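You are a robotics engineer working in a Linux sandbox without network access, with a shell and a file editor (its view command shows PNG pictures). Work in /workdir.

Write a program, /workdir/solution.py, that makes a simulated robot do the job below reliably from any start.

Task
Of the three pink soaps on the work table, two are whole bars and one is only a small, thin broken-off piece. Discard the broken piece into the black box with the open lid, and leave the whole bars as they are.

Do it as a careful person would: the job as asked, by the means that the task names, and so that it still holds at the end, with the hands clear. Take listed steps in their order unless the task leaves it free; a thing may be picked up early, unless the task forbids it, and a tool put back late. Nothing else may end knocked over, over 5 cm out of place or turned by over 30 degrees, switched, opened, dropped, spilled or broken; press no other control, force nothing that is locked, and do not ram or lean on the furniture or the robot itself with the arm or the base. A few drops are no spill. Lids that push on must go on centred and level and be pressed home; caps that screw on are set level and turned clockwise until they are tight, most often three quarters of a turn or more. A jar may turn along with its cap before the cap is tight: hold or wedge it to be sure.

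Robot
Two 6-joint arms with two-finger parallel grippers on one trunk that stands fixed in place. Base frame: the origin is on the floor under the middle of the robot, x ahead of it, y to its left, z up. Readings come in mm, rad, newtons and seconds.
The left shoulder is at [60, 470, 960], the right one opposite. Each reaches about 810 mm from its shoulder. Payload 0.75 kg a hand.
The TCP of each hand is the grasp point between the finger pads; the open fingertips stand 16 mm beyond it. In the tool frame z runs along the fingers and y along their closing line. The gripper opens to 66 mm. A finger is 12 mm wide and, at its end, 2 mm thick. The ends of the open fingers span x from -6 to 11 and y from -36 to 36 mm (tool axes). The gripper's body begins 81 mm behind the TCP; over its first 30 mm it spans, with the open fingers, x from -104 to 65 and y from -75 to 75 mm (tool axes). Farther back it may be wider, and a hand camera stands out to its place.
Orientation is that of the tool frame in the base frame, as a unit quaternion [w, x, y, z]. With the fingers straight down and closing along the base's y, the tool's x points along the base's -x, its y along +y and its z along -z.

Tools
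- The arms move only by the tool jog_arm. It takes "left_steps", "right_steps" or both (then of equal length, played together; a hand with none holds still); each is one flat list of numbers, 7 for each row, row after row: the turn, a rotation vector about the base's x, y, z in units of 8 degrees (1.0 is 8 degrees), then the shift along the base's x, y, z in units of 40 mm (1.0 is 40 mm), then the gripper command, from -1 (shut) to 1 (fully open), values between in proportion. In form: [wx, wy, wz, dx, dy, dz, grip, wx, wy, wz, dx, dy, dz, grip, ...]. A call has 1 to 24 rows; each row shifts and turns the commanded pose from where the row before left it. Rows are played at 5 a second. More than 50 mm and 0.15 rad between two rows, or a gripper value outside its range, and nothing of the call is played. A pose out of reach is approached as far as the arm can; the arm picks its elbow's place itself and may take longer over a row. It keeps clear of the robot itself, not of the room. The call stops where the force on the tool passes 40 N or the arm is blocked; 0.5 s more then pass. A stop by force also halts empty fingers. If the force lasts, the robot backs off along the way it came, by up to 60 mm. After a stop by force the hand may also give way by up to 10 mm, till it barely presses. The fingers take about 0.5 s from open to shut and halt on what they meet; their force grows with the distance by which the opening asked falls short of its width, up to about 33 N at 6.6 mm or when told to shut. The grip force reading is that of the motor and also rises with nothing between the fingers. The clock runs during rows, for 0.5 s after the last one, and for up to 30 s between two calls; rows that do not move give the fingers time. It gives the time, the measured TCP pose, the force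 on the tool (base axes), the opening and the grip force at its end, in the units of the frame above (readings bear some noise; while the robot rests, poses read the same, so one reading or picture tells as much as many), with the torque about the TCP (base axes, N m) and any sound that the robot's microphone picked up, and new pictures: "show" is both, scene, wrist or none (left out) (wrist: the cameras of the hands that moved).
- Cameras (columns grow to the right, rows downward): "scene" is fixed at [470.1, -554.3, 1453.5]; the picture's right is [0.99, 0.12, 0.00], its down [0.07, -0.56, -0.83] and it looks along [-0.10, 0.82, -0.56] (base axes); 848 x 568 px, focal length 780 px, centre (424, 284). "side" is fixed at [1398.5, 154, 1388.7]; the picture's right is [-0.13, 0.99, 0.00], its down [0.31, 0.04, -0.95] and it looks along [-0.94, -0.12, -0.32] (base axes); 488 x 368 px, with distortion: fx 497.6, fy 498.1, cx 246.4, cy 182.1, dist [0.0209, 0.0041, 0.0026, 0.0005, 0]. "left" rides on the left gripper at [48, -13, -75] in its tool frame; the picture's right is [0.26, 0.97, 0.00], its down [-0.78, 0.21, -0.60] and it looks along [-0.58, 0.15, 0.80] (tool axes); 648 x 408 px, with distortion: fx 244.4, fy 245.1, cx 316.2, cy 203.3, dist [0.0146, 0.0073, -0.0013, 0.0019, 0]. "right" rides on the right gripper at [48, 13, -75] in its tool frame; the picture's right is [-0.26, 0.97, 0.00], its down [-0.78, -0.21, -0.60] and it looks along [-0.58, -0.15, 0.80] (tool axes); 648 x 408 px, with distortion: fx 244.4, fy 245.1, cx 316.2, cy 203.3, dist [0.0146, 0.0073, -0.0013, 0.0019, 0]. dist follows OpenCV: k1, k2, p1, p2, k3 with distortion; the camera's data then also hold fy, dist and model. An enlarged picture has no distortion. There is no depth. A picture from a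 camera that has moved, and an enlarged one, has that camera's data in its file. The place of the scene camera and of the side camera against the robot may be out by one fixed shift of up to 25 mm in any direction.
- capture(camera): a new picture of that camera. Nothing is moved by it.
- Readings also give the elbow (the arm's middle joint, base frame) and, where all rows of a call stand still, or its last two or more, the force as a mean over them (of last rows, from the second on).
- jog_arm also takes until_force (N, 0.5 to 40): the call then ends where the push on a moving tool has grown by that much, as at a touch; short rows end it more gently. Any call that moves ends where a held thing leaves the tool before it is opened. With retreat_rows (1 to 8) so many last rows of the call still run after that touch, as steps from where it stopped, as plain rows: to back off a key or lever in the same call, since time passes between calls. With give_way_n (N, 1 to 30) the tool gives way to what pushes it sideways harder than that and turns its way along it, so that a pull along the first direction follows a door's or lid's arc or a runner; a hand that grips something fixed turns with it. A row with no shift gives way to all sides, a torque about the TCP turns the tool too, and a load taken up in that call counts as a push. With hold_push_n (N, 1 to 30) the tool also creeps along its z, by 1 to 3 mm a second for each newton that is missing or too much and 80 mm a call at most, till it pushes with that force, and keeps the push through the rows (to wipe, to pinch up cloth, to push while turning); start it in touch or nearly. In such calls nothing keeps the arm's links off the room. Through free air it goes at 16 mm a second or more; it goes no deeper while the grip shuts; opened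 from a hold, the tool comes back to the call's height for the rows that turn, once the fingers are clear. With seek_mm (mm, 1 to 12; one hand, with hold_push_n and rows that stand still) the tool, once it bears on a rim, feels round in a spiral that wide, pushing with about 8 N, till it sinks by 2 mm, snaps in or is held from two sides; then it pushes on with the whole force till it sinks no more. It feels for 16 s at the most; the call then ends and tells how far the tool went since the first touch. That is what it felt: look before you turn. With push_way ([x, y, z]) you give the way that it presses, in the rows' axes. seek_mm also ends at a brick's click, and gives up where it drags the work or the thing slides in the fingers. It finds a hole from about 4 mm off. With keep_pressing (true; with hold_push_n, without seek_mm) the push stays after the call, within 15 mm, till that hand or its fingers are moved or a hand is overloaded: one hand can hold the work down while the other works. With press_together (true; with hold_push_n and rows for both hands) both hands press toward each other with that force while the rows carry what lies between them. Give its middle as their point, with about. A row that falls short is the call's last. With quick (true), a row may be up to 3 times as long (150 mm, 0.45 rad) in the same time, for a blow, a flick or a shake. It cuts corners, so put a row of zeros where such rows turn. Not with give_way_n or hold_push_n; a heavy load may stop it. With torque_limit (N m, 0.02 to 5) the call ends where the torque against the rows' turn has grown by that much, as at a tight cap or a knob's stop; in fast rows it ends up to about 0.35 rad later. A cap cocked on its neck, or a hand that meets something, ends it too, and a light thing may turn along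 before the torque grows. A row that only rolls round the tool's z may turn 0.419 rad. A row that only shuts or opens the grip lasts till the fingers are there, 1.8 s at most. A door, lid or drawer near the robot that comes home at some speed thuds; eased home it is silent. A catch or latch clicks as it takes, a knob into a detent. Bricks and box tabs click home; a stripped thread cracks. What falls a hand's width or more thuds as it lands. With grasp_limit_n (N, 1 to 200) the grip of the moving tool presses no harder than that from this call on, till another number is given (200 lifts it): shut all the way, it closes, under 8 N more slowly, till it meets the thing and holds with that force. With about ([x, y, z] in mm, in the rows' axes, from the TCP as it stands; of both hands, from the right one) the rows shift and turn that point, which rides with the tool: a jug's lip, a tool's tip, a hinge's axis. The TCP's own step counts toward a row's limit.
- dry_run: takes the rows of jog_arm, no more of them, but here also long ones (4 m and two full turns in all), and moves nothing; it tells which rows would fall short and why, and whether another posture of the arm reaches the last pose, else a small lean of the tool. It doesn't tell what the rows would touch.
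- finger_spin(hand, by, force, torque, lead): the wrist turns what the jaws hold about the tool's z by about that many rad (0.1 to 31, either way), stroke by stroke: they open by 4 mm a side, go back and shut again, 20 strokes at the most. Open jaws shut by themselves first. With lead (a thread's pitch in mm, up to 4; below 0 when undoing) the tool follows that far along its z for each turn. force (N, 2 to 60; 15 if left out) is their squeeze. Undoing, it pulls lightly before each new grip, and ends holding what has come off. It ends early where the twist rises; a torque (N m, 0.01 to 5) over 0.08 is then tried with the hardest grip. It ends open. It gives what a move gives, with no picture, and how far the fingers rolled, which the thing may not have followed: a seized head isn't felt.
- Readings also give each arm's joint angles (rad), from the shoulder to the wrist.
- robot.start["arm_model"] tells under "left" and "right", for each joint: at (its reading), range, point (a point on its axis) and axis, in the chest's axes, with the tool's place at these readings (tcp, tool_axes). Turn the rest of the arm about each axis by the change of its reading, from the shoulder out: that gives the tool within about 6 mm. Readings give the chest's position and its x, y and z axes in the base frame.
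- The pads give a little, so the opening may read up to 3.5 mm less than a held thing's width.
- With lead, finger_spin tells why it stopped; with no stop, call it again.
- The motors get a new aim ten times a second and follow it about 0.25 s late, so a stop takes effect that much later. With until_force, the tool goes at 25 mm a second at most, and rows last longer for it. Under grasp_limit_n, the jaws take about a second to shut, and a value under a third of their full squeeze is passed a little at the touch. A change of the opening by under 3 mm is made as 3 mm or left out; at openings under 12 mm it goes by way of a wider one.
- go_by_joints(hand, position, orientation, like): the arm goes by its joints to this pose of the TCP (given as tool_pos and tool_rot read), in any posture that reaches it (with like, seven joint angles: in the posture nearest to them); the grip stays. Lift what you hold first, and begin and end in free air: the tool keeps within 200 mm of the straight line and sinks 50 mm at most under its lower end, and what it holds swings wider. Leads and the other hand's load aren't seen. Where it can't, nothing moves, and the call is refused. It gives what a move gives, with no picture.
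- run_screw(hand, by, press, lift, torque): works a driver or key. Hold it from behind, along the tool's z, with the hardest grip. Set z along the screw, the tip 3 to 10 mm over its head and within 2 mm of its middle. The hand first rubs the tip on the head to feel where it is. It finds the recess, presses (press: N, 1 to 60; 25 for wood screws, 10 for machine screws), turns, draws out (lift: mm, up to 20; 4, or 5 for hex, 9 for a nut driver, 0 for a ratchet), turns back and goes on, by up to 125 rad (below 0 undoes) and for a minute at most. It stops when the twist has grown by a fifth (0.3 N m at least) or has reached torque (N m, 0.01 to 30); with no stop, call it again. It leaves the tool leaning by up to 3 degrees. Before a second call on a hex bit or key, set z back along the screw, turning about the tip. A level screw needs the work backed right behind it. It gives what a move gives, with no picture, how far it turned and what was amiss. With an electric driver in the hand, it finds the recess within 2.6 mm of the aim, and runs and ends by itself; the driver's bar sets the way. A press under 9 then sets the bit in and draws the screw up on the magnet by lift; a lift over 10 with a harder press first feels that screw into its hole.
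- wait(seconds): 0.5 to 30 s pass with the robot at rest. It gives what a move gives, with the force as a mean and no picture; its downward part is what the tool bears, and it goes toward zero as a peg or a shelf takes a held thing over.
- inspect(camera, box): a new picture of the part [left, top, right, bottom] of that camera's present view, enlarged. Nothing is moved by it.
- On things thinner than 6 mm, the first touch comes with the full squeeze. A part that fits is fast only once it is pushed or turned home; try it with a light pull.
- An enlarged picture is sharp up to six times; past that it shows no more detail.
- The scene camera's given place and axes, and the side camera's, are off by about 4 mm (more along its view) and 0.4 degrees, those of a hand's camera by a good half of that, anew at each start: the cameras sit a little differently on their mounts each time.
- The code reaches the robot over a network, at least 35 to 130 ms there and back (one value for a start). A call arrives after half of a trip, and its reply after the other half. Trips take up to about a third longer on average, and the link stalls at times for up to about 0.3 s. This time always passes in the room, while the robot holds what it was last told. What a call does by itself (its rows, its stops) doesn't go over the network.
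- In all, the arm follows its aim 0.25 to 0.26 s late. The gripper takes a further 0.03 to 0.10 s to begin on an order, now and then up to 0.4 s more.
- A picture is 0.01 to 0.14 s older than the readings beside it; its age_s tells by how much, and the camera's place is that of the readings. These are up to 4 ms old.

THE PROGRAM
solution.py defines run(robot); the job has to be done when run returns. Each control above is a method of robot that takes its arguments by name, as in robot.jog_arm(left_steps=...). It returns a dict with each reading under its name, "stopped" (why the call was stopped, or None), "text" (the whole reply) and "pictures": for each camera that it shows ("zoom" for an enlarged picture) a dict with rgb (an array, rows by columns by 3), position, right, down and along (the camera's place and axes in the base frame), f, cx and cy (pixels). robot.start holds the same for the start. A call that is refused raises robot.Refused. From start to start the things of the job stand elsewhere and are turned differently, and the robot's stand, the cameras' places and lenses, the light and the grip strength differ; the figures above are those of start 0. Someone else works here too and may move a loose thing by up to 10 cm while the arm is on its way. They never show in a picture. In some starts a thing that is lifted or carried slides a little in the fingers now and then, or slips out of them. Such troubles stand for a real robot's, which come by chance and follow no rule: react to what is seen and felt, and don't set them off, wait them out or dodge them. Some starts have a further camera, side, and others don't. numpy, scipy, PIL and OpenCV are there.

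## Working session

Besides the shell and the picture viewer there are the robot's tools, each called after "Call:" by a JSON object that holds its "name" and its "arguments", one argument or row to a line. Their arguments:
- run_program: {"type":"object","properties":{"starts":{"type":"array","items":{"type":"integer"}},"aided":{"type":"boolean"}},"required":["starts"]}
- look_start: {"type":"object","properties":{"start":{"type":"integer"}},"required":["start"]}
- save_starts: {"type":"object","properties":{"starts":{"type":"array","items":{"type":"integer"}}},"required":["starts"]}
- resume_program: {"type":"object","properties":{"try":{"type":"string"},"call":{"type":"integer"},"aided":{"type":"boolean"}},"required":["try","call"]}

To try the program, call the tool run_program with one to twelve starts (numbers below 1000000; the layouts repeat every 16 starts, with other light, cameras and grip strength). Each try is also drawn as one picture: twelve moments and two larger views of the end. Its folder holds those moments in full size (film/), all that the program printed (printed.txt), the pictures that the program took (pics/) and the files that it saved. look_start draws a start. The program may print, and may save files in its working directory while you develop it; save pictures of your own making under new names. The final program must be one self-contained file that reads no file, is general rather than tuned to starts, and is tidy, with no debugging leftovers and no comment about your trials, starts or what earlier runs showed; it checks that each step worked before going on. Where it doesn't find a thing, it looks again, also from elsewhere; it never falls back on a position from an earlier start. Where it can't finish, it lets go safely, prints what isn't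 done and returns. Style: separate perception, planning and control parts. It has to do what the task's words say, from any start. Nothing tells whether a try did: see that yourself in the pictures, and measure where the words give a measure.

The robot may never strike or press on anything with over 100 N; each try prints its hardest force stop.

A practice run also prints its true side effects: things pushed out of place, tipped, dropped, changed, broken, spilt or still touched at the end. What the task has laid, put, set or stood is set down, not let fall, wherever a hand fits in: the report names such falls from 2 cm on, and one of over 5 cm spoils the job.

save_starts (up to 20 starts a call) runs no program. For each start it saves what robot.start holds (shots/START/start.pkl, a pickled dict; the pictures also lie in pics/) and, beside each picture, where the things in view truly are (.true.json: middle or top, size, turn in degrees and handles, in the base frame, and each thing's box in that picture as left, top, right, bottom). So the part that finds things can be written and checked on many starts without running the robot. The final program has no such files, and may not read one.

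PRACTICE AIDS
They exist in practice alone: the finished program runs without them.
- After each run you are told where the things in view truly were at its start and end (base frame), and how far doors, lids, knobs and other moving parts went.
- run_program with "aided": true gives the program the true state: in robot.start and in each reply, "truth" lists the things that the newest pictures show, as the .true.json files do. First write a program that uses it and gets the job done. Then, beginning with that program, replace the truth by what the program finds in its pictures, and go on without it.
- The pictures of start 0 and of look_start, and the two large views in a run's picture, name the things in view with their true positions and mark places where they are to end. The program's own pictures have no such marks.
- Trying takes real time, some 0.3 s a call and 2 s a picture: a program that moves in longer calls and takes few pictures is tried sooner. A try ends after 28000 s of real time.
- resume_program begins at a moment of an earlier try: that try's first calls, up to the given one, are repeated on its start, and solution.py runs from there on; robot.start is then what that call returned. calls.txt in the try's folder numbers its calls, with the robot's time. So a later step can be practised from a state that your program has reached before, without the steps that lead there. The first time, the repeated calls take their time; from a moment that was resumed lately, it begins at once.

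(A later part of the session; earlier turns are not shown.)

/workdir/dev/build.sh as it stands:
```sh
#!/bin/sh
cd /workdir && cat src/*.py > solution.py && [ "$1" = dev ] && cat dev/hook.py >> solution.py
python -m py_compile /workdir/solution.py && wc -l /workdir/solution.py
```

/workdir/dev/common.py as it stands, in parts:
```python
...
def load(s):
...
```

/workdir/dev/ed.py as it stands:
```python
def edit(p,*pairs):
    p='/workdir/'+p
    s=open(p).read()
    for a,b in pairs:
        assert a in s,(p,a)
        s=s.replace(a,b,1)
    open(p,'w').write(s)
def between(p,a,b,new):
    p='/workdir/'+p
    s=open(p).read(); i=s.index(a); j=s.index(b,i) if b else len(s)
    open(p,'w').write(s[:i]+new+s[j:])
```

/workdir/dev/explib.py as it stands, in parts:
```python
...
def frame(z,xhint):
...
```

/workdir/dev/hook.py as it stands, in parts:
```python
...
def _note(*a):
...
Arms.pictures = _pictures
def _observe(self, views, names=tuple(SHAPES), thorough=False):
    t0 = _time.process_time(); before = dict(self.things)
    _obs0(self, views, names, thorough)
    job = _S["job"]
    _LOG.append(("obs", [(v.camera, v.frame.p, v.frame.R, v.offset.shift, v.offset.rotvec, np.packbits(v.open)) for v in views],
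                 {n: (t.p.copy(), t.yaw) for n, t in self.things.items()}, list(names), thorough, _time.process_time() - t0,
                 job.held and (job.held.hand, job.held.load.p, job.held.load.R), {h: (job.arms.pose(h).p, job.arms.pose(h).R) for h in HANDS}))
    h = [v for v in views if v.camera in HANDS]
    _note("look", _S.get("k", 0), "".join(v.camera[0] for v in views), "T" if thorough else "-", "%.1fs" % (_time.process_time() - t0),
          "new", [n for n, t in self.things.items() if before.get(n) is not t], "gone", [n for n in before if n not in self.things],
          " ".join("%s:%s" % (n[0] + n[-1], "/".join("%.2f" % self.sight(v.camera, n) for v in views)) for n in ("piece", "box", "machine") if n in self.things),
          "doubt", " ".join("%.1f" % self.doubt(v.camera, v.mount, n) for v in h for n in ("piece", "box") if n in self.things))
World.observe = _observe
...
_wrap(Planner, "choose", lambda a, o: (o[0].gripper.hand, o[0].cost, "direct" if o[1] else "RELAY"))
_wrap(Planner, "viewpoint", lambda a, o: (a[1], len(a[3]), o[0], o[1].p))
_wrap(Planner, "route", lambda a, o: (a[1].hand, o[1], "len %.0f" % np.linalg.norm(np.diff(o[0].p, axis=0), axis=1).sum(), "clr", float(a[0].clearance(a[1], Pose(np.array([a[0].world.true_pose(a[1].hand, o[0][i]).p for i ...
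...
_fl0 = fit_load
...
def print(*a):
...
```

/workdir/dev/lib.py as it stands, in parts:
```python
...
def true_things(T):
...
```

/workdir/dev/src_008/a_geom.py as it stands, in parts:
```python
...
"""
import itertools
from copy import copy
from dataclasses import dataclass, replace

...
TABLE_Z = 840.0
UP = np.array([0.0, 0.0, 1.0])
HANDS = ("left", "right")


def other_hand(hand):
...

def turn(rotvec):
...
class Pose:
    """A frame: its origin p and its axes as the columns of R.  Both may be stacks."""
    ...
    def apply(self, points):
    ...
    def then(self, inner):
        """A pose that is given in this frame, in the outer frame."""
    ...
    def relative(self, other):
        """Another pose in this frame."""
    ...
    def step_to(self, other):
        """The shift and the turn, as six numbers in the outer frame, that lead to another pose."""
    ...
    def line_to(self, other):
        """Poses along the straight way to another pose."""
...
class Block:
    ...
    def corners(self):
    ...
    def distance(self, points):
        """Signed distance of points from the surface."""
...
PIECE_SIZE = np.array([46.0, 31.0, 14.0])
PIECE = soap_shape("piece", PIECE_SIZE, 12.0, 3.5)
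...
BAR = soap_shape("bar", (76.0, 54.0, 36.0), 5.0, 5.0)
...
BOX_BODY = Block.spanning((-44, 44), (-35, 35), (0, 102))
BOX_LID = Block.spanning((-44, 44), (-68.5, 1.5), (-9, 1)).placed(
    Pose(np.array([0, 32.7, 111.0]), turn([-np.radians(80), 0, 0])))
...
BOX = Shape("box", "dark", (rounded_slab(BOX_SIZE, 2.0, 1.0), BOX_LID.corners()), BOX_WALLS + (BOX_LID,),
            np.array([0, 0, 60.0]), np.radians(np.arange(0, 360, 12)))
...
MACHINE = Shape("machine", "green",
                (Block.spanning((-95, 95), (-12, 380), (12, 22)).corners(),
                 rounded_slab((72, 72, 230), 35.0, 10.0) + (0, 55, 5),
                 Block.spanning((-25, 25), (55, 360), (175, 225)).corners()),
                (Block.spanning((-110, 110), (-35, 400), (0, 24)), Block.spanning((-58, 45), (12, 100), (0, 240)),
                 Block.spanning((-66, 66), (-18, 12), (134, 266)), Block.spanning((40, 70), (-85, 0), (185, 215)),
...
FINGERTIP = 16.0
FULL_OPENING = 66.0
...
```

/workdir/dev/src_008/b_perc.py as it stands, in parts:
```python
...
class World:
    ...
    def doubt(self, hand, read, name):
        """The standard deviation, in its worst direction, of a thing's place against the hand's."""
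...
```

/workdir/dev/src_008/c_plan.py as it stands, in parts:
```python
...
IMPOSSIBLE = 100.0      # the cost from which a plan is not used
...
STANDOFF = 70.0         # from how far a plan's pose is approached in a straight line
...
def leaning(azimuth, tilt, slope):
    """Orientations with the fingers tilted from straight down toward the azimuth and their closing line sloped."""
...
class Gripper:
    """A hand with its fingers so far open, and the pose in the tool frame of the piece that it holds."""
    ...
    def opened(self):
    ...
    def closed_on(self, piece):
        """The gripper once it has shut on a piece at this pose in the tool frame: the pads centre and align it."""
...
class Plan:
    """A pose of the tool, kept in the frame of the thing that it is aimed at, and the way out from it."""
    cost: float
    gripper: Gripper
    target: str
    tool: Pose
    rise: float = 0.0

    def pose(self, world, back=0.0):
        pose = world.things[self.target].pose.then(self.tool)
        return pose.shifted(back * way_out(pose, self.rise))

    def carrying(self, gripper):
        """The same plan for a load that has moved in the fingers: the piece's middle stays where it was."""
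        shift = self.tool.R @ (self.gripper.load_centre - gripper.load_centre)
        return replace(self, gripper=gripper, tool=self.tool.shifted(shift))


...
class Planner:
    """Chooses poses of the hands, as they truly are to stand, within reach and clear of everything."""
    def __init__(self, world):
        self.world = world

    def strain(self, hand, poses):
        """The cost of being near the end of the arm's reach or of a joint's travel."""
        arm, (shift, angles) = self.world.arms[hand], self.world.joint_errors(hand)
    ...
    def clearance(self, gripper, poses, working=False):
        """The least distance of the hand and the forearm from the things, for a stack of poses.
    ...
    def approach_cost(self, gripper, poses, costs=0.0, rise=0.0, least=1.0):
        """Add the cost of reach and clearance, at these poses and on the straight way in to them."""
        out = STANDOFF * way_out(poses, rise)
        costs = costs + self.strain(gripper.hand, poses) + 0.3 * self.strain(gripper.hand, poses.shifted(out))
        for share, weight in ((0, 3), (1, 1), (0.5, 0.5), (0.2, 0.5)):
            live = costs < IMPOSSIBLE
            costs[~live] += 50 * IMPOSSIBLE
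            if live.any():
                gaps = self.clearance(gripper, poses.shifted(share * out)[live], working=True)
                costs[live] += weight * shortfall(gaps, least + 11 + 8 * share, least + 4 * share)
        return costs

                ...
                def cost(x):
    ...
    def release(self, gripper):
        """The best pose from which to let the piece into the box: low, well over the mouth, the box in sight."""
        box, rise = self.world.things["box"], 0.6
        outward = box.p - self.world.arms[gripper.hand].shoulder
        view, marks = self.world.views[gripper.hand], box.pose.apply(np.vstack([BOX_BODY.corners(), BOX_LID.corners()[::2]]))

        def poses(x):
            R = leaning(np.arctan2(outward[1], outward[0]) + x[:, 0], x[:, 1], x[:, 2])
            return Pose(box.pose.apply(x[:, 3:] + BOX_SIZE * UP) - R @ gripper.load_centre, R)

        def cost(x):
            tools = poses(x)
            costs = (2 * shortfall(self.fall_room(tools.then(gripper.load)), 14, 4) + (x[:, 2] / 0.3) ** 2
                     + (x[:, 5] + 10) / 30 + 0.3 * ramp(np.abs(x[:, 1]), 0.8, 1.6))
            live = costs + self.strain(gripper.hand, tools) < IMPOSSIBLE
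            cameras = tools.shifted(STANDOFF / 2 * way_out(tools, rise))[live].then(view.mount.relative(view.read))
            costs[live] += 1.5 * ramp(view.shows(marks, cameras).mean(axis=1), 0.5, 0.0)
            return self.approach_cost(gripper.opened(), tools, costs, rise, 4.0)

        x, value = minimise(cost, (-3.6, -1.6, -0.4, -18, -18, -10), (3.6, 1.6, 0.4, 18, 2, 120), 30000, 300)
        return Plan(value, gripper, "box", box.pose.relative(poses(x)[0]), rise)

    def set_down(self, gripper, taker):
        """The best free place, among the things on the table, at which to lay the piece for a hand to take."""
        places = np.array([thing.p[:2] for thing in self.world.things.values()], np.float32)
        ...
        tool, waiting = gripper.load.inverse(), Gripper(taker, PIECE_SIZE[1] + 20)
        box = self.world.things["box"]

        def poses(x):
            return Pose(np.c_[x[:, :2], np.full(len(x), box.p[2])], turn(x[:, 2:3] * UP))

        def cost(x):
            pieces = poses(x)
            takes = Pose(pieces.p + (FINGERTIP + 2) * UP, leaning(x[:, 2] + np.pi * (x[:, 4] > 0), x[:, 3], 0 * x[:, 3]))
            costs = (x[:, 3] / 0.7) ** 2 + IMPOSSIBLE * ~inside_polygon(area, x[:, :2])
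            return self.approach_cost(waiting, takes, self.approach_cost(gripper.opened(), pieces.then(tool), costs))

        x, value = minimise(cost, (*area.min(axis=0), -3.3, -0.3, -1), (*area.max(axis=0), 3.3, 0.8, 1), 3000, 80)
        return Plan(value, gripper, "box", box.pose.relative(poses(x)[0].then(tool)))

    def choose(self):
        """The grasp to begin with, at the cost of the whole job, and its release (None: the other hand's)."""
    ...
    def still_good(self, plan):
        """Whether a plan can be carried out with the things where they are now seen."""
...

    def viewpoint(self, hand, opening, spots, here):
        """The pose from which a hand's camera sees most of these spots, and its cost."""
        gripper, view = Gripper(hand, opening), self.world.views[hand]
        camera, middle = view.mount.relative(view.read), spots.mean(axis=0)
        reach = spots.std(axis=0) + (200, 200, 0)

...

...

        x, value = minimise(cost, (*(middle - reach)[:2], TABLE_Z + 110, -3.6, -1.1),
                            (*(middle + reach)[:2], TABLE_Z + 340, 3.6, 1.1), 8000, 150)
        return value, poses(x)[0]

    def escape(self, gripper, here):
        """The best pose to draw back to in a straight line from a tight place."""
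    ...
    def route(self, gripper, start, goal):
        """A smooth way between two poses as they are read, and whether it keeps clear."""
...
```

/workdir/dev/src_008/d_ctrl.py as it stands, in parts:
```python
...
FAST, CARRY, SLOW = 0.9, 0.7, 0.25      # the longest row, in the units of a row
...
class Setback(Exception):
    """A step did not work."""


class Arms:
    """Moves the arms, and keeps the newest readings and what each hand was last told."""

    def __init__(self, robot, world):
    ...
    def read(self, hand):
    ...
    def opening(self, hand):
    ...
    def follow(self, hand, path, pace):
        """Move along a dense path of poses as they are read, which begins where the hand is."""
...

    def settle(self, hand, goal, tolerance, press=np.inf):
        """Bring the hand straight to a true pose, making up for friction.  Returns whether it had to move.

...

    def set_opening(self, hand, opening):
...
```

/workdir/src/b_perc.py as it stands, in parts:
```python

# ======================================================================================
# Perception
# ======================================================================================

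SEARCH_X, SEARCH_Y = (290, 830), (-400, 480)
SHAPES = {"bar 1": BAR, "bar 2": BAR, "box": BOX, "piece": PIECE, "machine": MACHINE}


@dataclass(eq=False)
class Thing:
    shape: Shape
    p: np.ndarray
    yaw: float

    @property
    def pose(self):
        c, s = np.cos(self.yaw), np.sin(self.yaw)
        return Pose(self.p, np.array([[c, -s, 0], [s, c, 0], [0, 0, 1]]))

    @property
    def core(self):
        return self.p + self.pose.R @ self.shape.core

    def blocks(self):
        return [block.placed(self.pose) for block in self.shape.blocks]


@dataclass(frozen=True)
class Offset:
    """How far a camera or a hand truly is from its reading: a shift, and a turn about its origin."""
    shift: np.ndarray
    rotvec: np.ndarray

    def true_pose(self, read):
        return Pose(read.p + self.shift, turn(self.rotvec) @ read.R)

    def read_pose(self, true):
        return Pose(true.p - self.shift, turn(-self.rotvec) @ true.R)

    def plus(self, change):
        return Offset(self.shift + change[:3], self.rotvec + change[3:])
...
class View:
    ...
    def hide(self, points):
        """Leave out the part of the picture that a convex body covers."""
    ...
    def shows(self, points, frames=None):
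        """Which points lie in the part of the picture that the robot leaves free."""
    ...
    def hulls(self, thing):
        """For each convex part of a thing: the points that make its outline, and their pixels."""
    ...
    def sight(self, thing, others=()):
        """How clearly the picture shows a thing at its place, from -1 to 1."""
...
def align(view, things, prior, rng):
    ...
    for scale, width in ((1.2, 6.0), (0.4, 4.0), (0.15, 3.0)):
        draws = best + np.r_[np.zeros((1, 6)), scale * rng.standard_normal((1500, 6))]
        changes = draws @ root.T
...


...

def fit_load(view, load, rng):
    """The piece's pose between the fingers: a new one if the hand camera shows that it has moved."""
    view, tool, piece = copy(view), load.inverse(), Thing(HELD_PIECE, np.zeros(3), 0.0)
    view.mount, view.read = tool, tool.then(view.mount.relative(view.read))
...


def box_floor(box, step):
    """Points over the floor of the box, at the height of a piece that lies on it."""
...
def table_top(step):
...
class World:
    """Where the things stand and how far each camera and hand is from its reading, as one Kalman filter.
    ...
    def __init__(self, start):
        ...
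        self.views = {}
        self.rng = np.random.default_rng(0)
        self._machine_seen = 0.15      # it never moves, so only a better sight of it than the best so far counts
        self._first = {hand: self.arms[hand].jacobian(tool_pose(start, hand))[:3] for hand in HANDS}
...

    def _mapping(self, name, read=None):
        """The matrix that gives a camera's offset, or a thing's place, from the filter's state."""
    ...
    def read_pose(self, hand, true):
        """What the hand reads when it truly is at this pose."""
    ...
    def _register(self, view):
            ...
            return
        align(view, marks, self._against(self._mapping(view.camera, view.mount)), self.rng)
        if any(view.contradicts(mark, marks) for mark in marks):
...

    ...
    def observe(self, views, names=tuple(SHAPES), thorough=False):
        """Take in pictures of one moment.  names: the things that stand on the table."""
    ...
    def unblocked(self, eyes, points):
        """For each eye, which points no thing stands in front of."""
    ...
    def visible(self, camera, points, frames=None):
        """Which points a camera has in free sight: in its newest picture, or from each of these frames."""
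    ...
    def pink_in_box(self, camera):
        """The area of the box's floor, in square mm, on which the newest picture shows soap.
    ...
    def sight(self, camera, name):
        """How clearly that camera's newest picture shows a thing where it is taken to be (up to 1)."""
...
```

```bash
cd /workdir && python - <<'E'
import sys,re; sys.path.insert(0,'dev')
from ed import *
edit('src/a_geom.py',('''HANDS = ("left", "right")
''','''HANDS = ("left", "right")
RNG = np.random.default_rng(0)
'''))
s=open('src/b_perc.py').read()
s=s.replace(', self.rng)',')').replace(', rng)',')').replace('rng.standard','RNG.standard').replace('        self.rng = np.random.default_rng(0)\n','')
open('src/b_perc.py','w').write(s)
s=open('src/c_plan.py').read()
s=s.replace('    rng = np.random.default_rng(0)\n','').replace('rng.','RNG.')
open('src/c_plan.py','w').write(s)
edit('src/c_plan.py',
('''    """A pose of the tool, kept in the frame of the thing that it is aimed at, and the way out from it."""''',
 '''    """A pose of the tool, in the frame of the thing that it is aimed at (if any), and the way out from it."""'''),
('''        pose = world.things[self.target].pose.then(self.tool)
''','''        pose = world.things[self.target].pose.then(self.tool) if self.target else self.tool
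'''),
('''        self.world = world

''','''        self.world = world
        self.failed = []      # hands and poses that did not work, and are shunned

'''),
('''        for share, weight in ((0, 3), (1, 1), (0.5, 0.5), (0.2, 0.5)):
''','''        for hand, pose in self.failed:
            if hand == gripper.hand:
                costs += 1.5 * np.exp(-((pose.step_to(poses) / np.repeat([80, 0.4], 3)) ** 2).sum(axis=1))
        for share, weight in ((0, 3), (1, 1), (0.5, 0.5), (0.2, 0.5)):
'''),
('''        view, marks = self.world.views[gripper.hand], box.pose.apply(np.vstack([BOX_BODY.corners(), BOX_LID.corners()[::2]]))
''','''        view = self.world.views[gripper.hand]
        marks = box.pose.apply(np.vstack([BOX_BODY.corners(), BOX_LID.corners()[::2]]))
'''),
('''        box = self.world.things["box"]

        def poses(x):
            return Pose(np.c_[x[:, :2], np.full(len(x), box.p[2])], turn(x[:, 2:3] * UP))
''','''
        def poses(x):
            return Pose(np.c_[x[:, :2], np.full(len(x), TABLE_Z)], turn(x[:, 2:3] * UP))
'''),
('''            takes = Pose(pieces.p + (FINGERTIP + 2) * UP, leaning(x[:, 2] + np.pi * (x[:, 4] > 0), x[:, 3], 0 * x[:, 3]))
''','''            R = leaning(x[:, 2] + np.pi * (x[:, 4] > 0), x[:, 3], 0 * x[:, 3])
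            takes = Pose(pieces.p + (FINGERTIP + 2) * UP, R)
'''),
('''Plan(value, gripper, "box", box.pose.relative(poses(x)[0].then(tool)))''','''Plan(value, gripper, None, poses(x)[0].then(tool))'''),
('''    def viewpoint(self, hand, opening, spots, here):
        """The pose from which a hand's camera sees most of these spots, and its cost."""
        gripper, view = Gripper(hand, opening), self.world.views[hand]
''','''    def viewpoint(self, gripper, spots, here):
        """The cost and the pose from which a hand's camera sees most spots; high up while a tall thing is unknown."""
        hand, view = gripper.hand, self.world.views[gripper.hand]
        lowest = 110 if {"box", "machine"} <= set(self.world.things) else 310
'''),
('''TABLE_Z + 110, -3.6, -1.1),
                            (*(middle + reach)[:2], TABLE_Z + 340, 3.6, 1.1)''','''TABLE_Z + lowest, -3.6, -1.1),
                            (*(middle + reach)[:2], TABLE_Z + 350, 3.6, 1.1)'''),
)
edit('src/d_ctrl.py',
('''    """A step did not work."""
''','''    """A step did not work."""


class Change(Setback):
    """A step did not work because a thing has moved."""
'''),
('press=np.inf','press'))
open('src/e_job.py','w').write('''
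# ======================================================================================
# The job
# ======================================================================================

ROUNDS = 20
PATIENCE = 4      # how often the same setback is put up with
EMPTY = 6.0       # an opening under which shut fingers hold nothing
LOOKOUTS = {"left": Pose(np.array([270.0, 310, 1140]), leaning(-0.6, 0.25, 0.0)),
            "right": Pose(np.array([270.0, -310, 1140]), leaning(0.9, 0.25, 0.0))}


class Job:
    """Find the piece, pick it up, let it into the box and see it there; after a setback, go on from what is seen."""

    def __init__(self, robot):
        self.world = World(robot.start)
        self.planner = Planner(self.world)
        self.arms = Arms(robot, self.world)
        self.fixed = [camera for camera in robot.start["pictures"] if camera not in HANDS]
        self.hand = None          # the hand that worked last
        self.held = None          # the gripper that holds the piece
        self.source = None        # the plan that lays the piece back where it was last taken from
        self.aimed = None         # the hand and the pose that are being approached
        self.looked = []          # the hands whose cameras took part in the last look
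        self.parked = set()

    # ---- looking ----

    def on_table(self):
        return [name for name in SHAPES if not (self.held and name == "piece")]

    def take_in(self, pictures, thorough=False):
        views = {camera: self.world.view(camera, picture, self.arms.reading) for camera, picture in pictures.items()}
        if self.held:
            self.follow_load(views)
        self.world.observe(list(views.values()), self.on_table(), thorough)
        self.looked = [camera for camera in views if camera in HANDS]

    def follow_load(self, views):
        """See where the piece sits in the fingers, unless the box hides part of it, and leave it out of the views."""
        tool, view = self.arms.pose(self.held.hand), views[self.held.hand]
        around = tool.then(self.held.load).apply(PIECE.core + 1.5 * (PIECE.hulls[0] - PIECE.core))
        if self.world.unblocked(view.frame.p[None], around).all():
            self.held = replace(self.held, load=fit_load(view, self.held.load))
        for view in views.values():
            view.hide(tool.then(self.held.load).apply(PIECE.hulls[0]))

    def look(self, *cameras, thorough=False):
        pictures = self.arms.pictures(cameras)
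        if self.lost_hold():
            raise Change("the piece slipped out of the fingers")
        self.take_in(pictures, thorough)

    def lost_hold(self):
        lost = self.held is not None and self.arms.opening(self.held.hand) < EMPTY
        if lost:
            self.held = None
        return lost

    def search(self, spots, found, tries):
        """Look at these spots from one place after another until found() holds."""
        for _ in range(tries):
            for hand in self.looked:
                spots = spots[~self.world.visible(hand, spots)[0]]
            if found() or not len(spots):
                break
            options = {hand: self.planner.viewpoint(self.gripper(hand), spots, self.arms.pose(hand))
                       for hand in ([self.held.hand] if self.held else HANDS)}
            hand = min(options, key=lambda name: options[name][0])
            if options[hand][0] >= IMPOSSIBLE:
                break
            self.take_turn(hand)
            self.travel(hand, options[hand][1])
            self.look("scene", hand, thorough=True)
        return found()

    def survey(self, wanted):
        """Look over the table with every camera, and from further places while a wanted thing is missing."""
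        for hand in HANDS:
            if not self.gripper(hand).load:
                self.park(hand)
        self.look(*self.fixed, *HANDS, thorough=True)
        self.search(table_top(45), lambda: set(wanted) <= set(self.world.things), 4)
        for name in ("box", "piece"):
            if name in wanted and name not in self.world.things:
                raise Setback(f"the {name} is nowhere to be seen")

    def seen_in_box(self):
        return "box" in self.world.things and any(self.world.pink_in_box(hand) > 200 for hand in self.looked)

    def seen_on_table(self):
        return max(self.world.sight(camera, "piece") for camera in ("scene", *self.looked)) > 0.3

    def discarded(self):
        """Find the piece.  True if it lies in the box, False if on the table."""
        inside = False
        if self.hand:
            self.back_out(self.hand)
            self.arms.set_opening(self.hand, FULL_OPENING)
            self.look("scene", self.hand, thorough=True)
        if self.hand and "box" in self.world.things:
            if self.seen_on_table():
                return False
            inside = self.source and self.search(box_floor(self.world.things["box"], 10), self.seen_in_box, 3)
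        self.survey([] if inside else self.on_table())
        return inside and not self.seen_on_table()

    # ---- moving ----

    def gripper(self, hand):
        return self.held if self.held and self.held.hand == hand else Gripper(hand, self.arms.opening(hand))

    def back_out(self, hand):
        """Draw a hand straight back if it is close to anything."""
        here = self.arms.pose(hand)
        if self.planner.clearance(self.gripper(hand), here[None])[0] < 18:
            goal = self.world.read_pose(hand, self.planner.escape(self.gripper(hand), here))
            self.arms.follow(hand, self.arms.read(hand).line_to(goal), 2 * SLOW)

    def travel(self, hand, goal):
        self.parked.discard(hand)
        path, clear = self.planner.route(self.gripper(hand), self.arms.read(hand), self.world.read_pose(hand, goal))
        if not clear:
            raise Setback(f"the {hand} hand has no clear way")
        self.arms.follow(hand, path, CARRY if self.held else FAST)

    def park(self, hand):
        if hand not in self.parked:
            self.back_out(hand)
            self.travel(hand, LOOKOUTS[hand])
            self.parked.add(hand)

    def take_turn(self, hand):
        """Give one hand the room over the table."""
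        self.park(other_hand(hand))
        self.back_out(hand)
        self.hand = hand

    def updated(self, plan, goal):
        """The plan as it stands after a new look, if its target is still there and there is still room."""
        if plan.target:
            change = goal.step_to(plan.pose(self.world)) if plan.target in self.world.things else np.full(6, np.inf)
            if np.linalg.norm(change[:3]) > 15 or np.linalg.norm(change[3:]) > 0.3:
                raise Change(f"the {plan.target} is no longer where it was")
        if plan.target == "piece" and self.world.sight(plan.gripper.hand, "piece") < 0.1:
            raise Setback("the hand's camera does not show the piece")
        plan = plan.carrying(self.held) if self.held else plan
        if not self.planner.still_good(plan):
            raise Setback("there is less room than was planned for")
        return plan

    def approach(self, plan, tolerance):
        """Bring the hand to a plan's pose in stages, and correct it after each by what its camera shows."""
        hand, goal = plan.gripper.hand, plan.pose(self.world)
        self.aimed = (hand, goal)
        self.travel(hand, plan.pose(self.world, STANDOFF))
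        moved = True
        for back in (STANDOFF, 32, 12, 0, 0, 0):
            if moved:
                self.look("scene", hand)
                plan = self.updated(plan, goal)
                goal = plan.pose(self.world)
            moved = self.arms.settle(hand, plan.pose(self.world, back), tolerance + back / 14, 30.0 if back else 3.0)
            if not moved and not back:
                break
        if np.linalg.norm(goal.p - self.arms.pose(hand).p) > 2.5 * tolerance:
            raise Setback(f"the {hand} hand did not get to its place")

    # ---- the steps ----

    def pick(self, grasp):
        hand = grasp.gripper.hand
        self.take_turn(hand)
        self.arms.set_opening(hand, grasp.gripper.opening)
        self.approach(grasp, 2.0)
        tool = self.arms.pose(hand)
        holding = grasp.gripper.closed_on(tool.relative(self.world.things["piece"].pose))
        self.arms.set_opening(hand, 0.0)
        if not 10 < self.arms.opening(hand) < PIECE_SIZE[0] + 3:
            self.arms.set_opening(hand, grasp.gripper.opening)
            raise Setback("the fingers did not close on the piece")
        self.held = replace(holding, opening=self.arms.opening(hand) + 1.5)
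        self.source = Plan(0.0, self.held, None, tool)
        self.back_out(hand)
        self.look("scene", hand)

    def let_go(self, plan):
        self.approach(plan.carrying(self.held), 2.5)
        hand, opening, self.held = self.held.hand, self.held.opened().opening, None
        self.arms.set_opening(hand, opening)

    def work(self):
        """One round of the job.  Returns whether it is done."""
        if self.held:
            self.back_out(self.hand)
            self.look("scene", self.hand, thorough=True)
            if "box" not in self.world.things:
                self.survey(["box"])
            release = self.planner.release(self.held)
        elif self.discarded():
            return True
        else:
            grasp, release = self.planner.choose()
            if grasp.cost >= IMPOSSIBLE:
                self.hand = None
                raise Setback("no hand can get at both the piece and the box")
            self.pick(grasp)
        if not release or release.cost >= IMPOSSIBLE:
            release = self.planner.set_down(self.held, other_hand(self.hand))
        self.let_go(release if release.cost < IMPOSSIBLE else self.source)
        return False

    def withdraw(self):
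        """Lay the piece back if it is still held, and bring both hands clear.  Returns True."""
        if self.held:
            self.back_out(self.hand)
            self.let_go(self.source)
        for hand in HANDS:
            self.park(hand)
        return True

    def persist(self, step):
        """Repeat a step until it returns True or the same setback keeps coming.  Returns whether it did."""
        setbacks = Counter()
        for _ in range(ROUNDS):
            self.aimed = None
            try:
                if step():
                    return True
            except Setback as setback:
                print(f"Setback: {setback}.")
                if not self.lost_hold() and self.aimed and not isinstance(setback, Change):
                    self.planner.failed.append(self.aimed)
                setbacks[str(setback)] += 1
                if setbacks[str(setback)] == PATIENCE:
                    break
        return False

    def run(self):
        for camera in (*self.fixed, *HANDS):
            self.take_in({camera: self.arms.reading["pictures"][camera]})
        if self.persist(self.work):
            print("Done: the broken piece lies in the box, and the hands are clear.")
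            return
        clear = self.persist(self.withdraw)
        print("Not done: the broken piece was not seen in the box." + ("" if clear else " The hands are not clear."))


def run(robot):
    Job(robot).run()
''')
edit('src/a_geom.py',('import itertools\n','import itertools\nfrom collections import Counter\n'))
edit('dev/hook.py',
('"doubt", " ".join("%.1f" % self.doubt(','"doubt", " ".join("%.1f" % _doubt(self, '),
('def _observe(','''def _doubt(self, hand, read, name):
    rows = self._mapping(hand, read)[:3] - self._mapping(name)[:3]
    return float(np.sqrt(np.linalg.eigvalsh(rows @ self._covariance @ rows.T)[-1]))
_loo0 = World._loosen
def _loosen(self, name, spread):
    if name in ("scene", "side") or (name in HANDS and spread[0] > 10): _note("AFRESH", name)
    _loo0(self, name, spread)
World._loosen = _loosen
def _observe('''),
('(a[1], len(a[3]), o[0], o[1].p)','(a[1].hand, len(a[2]), o[0], o[1].p)'),
('''def fit_load(view, load, rng):
    out = _fl0(view, load, rng)
    _note("load", out[0].p + out[0].R @ PIECE.core, "turned", np.degrees(load.step_to(out[0])[3:]), "sight", out[1]); return out''',
'''def fit_load(view, load):
    out = _fl0(view, load)
    if out is not load: _note("load", load.p + load.R @ PIECE.core, "->", out.p + out.R @ PIECE.core, "turned", np.degrees(load.step_to(out)[3:]))
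    return out'''))
E
sh dev/build.sh dev; grep -n "rng" src/*.py; cat dev/p1.py
```

```text
1569 /workdir/solution.py
src/a_geom.py:24:RNG = np.random.default_rng(0)
exec(open('/workdir/dev/lib.py').read())
import time
np.set_printoptions(precision=2)
def true_world(d,T):
    w=World(d); tr=true_things(T); bars=[t for t in tr if t.shape is BAR]
    w.things={'bar 1':bars[0],'bar 2':bars[1],'box':[t for t in tr if t.shape is BOX][0],'piece':[t for t in tr if t.shape is PIECE][0],
      'machine':Thing(MACHINE,np.array([t for t in T if 'crank' in t['name']][0]['pivot'][:2]+[840.]),0.)}
    return w
if __name__=='__main__':
  for s in map(int,sys.argv[1:]):
    d,T=load(s); w=true_world(d,T); P=Planner(w)
    for h in HANDS:
        t0=time.time(); c,g,pose=P.grasp(h); t1=time.time()
        K=w.arms[h]
        line='%d %-5s grasp %.1f op %d tilt %.0f str %.3f clr %.0f'%(s,h,c,g.opening,np.degrees(np.arccos(-pose.R[2,2])),K.stretch(pose),P.clearance(g,pose[None],('piece',),True)[0])
        held=Gripper(h,31. if g.opening<55 else 46.,pose.relative(w.things['piece'].pose))
        c2,rp=P.release(held); t2=time.time()
        cen=w.things['box'].pose.local(rp.then(held.load).apply(PIECE.core[None])[0])
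        line+=' | rel %.1f tilt %.0f slope %.0f str %.3f clr %.0f room %.0f at %s q %s (%.1f %.1f s)'%(c2,np.degrees(np.arccos(-rp.R[2,2])),np.degrees(np.arcsin(rp.R[2,1])),K.stretch(rp),P.clearance(replace(held,opening=held.opening+12),rp[None],('piece',))[0],P.fall_room(rp.then(held.load)[None])[0],cen.round(0),K.joints(rp)[3:].round(1),t1-t0,t2-t1)
        print(line)
```

```bash
cd /workdir && python - <<'E'
import sys; sys.path.insert(0,'dev')
from ed import *
edit('src/e_job.py',('''        self.let_go(release if release.cost < IMPOSSIBLE else self.source)
        return False
''','''        if release.cost >= IMPOSSIBLE:
            self.let_go(self.source)
            raise Setback("the hand can reach neither the box nor a place for the other hand")
        self.let_go(release)
        return False
'''))
E
sh dev/build.sh dev
cat > dev/p2.py <<'E'
exec(open('/workdir/dev/lib.py').read())
import time
def true_world(d,T):
    w=World(d); tr=true_things(T); bars=[t for t in tr if t.shape is BAR]
    w.things={'bar 1':bars[0],'bar 2':bars[1],'box':[t for t in tr if t.shape is BOX][0],'piece':[t for t in tr if t.shape is PIECE][0],
      'machine':Thing(MACHINE,np.array([t for t in T if 'crank' in t['name']][0]['pivot'][:2]+[840.]),0.)}
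    for h in HANDS: w.views[h]=w.view(h,d['pictures'][h],{**d,h+'_gripper_width':31.})
    return w
if __name__=='__main__':
  rng=np.random.default_rng(int(sys.argv[2]))
  for s in eval(sys.argv[1]):
    d,T=load(s); w=true_world(d,T); P=Planner(w); p0=w.things['piece'].p.copy()
    rel={h:P.release(Gripper(h,51.).closed_on(Pose(np.array([0,0,18.]),leaning(0.,0.,0.)))).cost for h in HANDS}
    print(s,'box',w.things['box'].p[:2],'release',{h:round(c,1) for h,c in rel.items()})
    n=0
    while n<12:
        a=rng.uniform(0,6.28); p=p0+rng.uniform(40,100)*np.array([np.cos(a),np.sin(a),0]); pc=Thing(PIECE,p,rng.uniform(0,3.14))
        pts=pc.pose.apply(PIECE.hulls[0])
        gap=min(b.distance(pts).min() for k,t in w.things.items() if k!='piece' for b in t.blocks())
        if gap<8 or p[0]<w.things['bar 1'].p[0]-55: continue
        n+=1; w.things['piece']=pc
        g={h:P.grasp(h,pc).cost for h in HANDS}
        if min(g.values())>6: print('    ',p[:2],'yaw %.0f gap %.0f'%(np.degrees(pc.yaw),gap),{h:round(c,1) for h,c in g.items()},flush=True)
E
export OMP_NUM_THREADS=1 OPENBLAS_NUM_THREADS=1
(python dev/p2.py "range(0,8)" 1 > dev/o1.txt 2>&1 & python dev/p2.py "range(8,16)" 2 > dev/o2.txt 2>&1; wait); cat dev/o1.txt dev/o2.txt
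```

```text
1572 /workdir/solution.py
0 box [570. -34.] release {'left': 4.2, 'right': 1.5}
1 box [523. -99.] release {'left': 4.2, 'right': 1.3}
2 box [571. 100.] release {'left': 1.3, 'right': 3.0}
3 box [618. 159.] release {'left': 4.6, 'right': 20337.5}
4 box [605. -91.] release {'left': 2.7, 'right': 1.3}
5 box [562. -22.] release {'left': 5.2, 'right': 3.9}
6 box [563.  25.] release {'left': 3.9, 'right': 1.6}
7 box [ 573. -144.] release {'left': 15406.5, 'right': 1.3}
8 box [586.  51.] release {'left': 1.8, 'right': 1.5}
9 box [567.   0.] release {'left': 1.4, 'right': 2.0}
10 box [528. -94.] release {'left': 4.8, 'right': 4.0}
11 box [ 561. -155.] release {'left': 7.1, 'right': 1.3}
12 box [599.   0.] release {'left': 4.2, 'right': 2.3}
13 box [525.  34.] release {'left': 4.0, 'right': 3.9}
14 box [535. -97.] release {'left': 1.6, 'right': 1.3}
15 box [549. -84.] release {'left': 4.4, 'right': 1.5}
     [573.5 149.4] yaw 73 gap 22 {'left': 10271.6, 'right': 20516.6}
```

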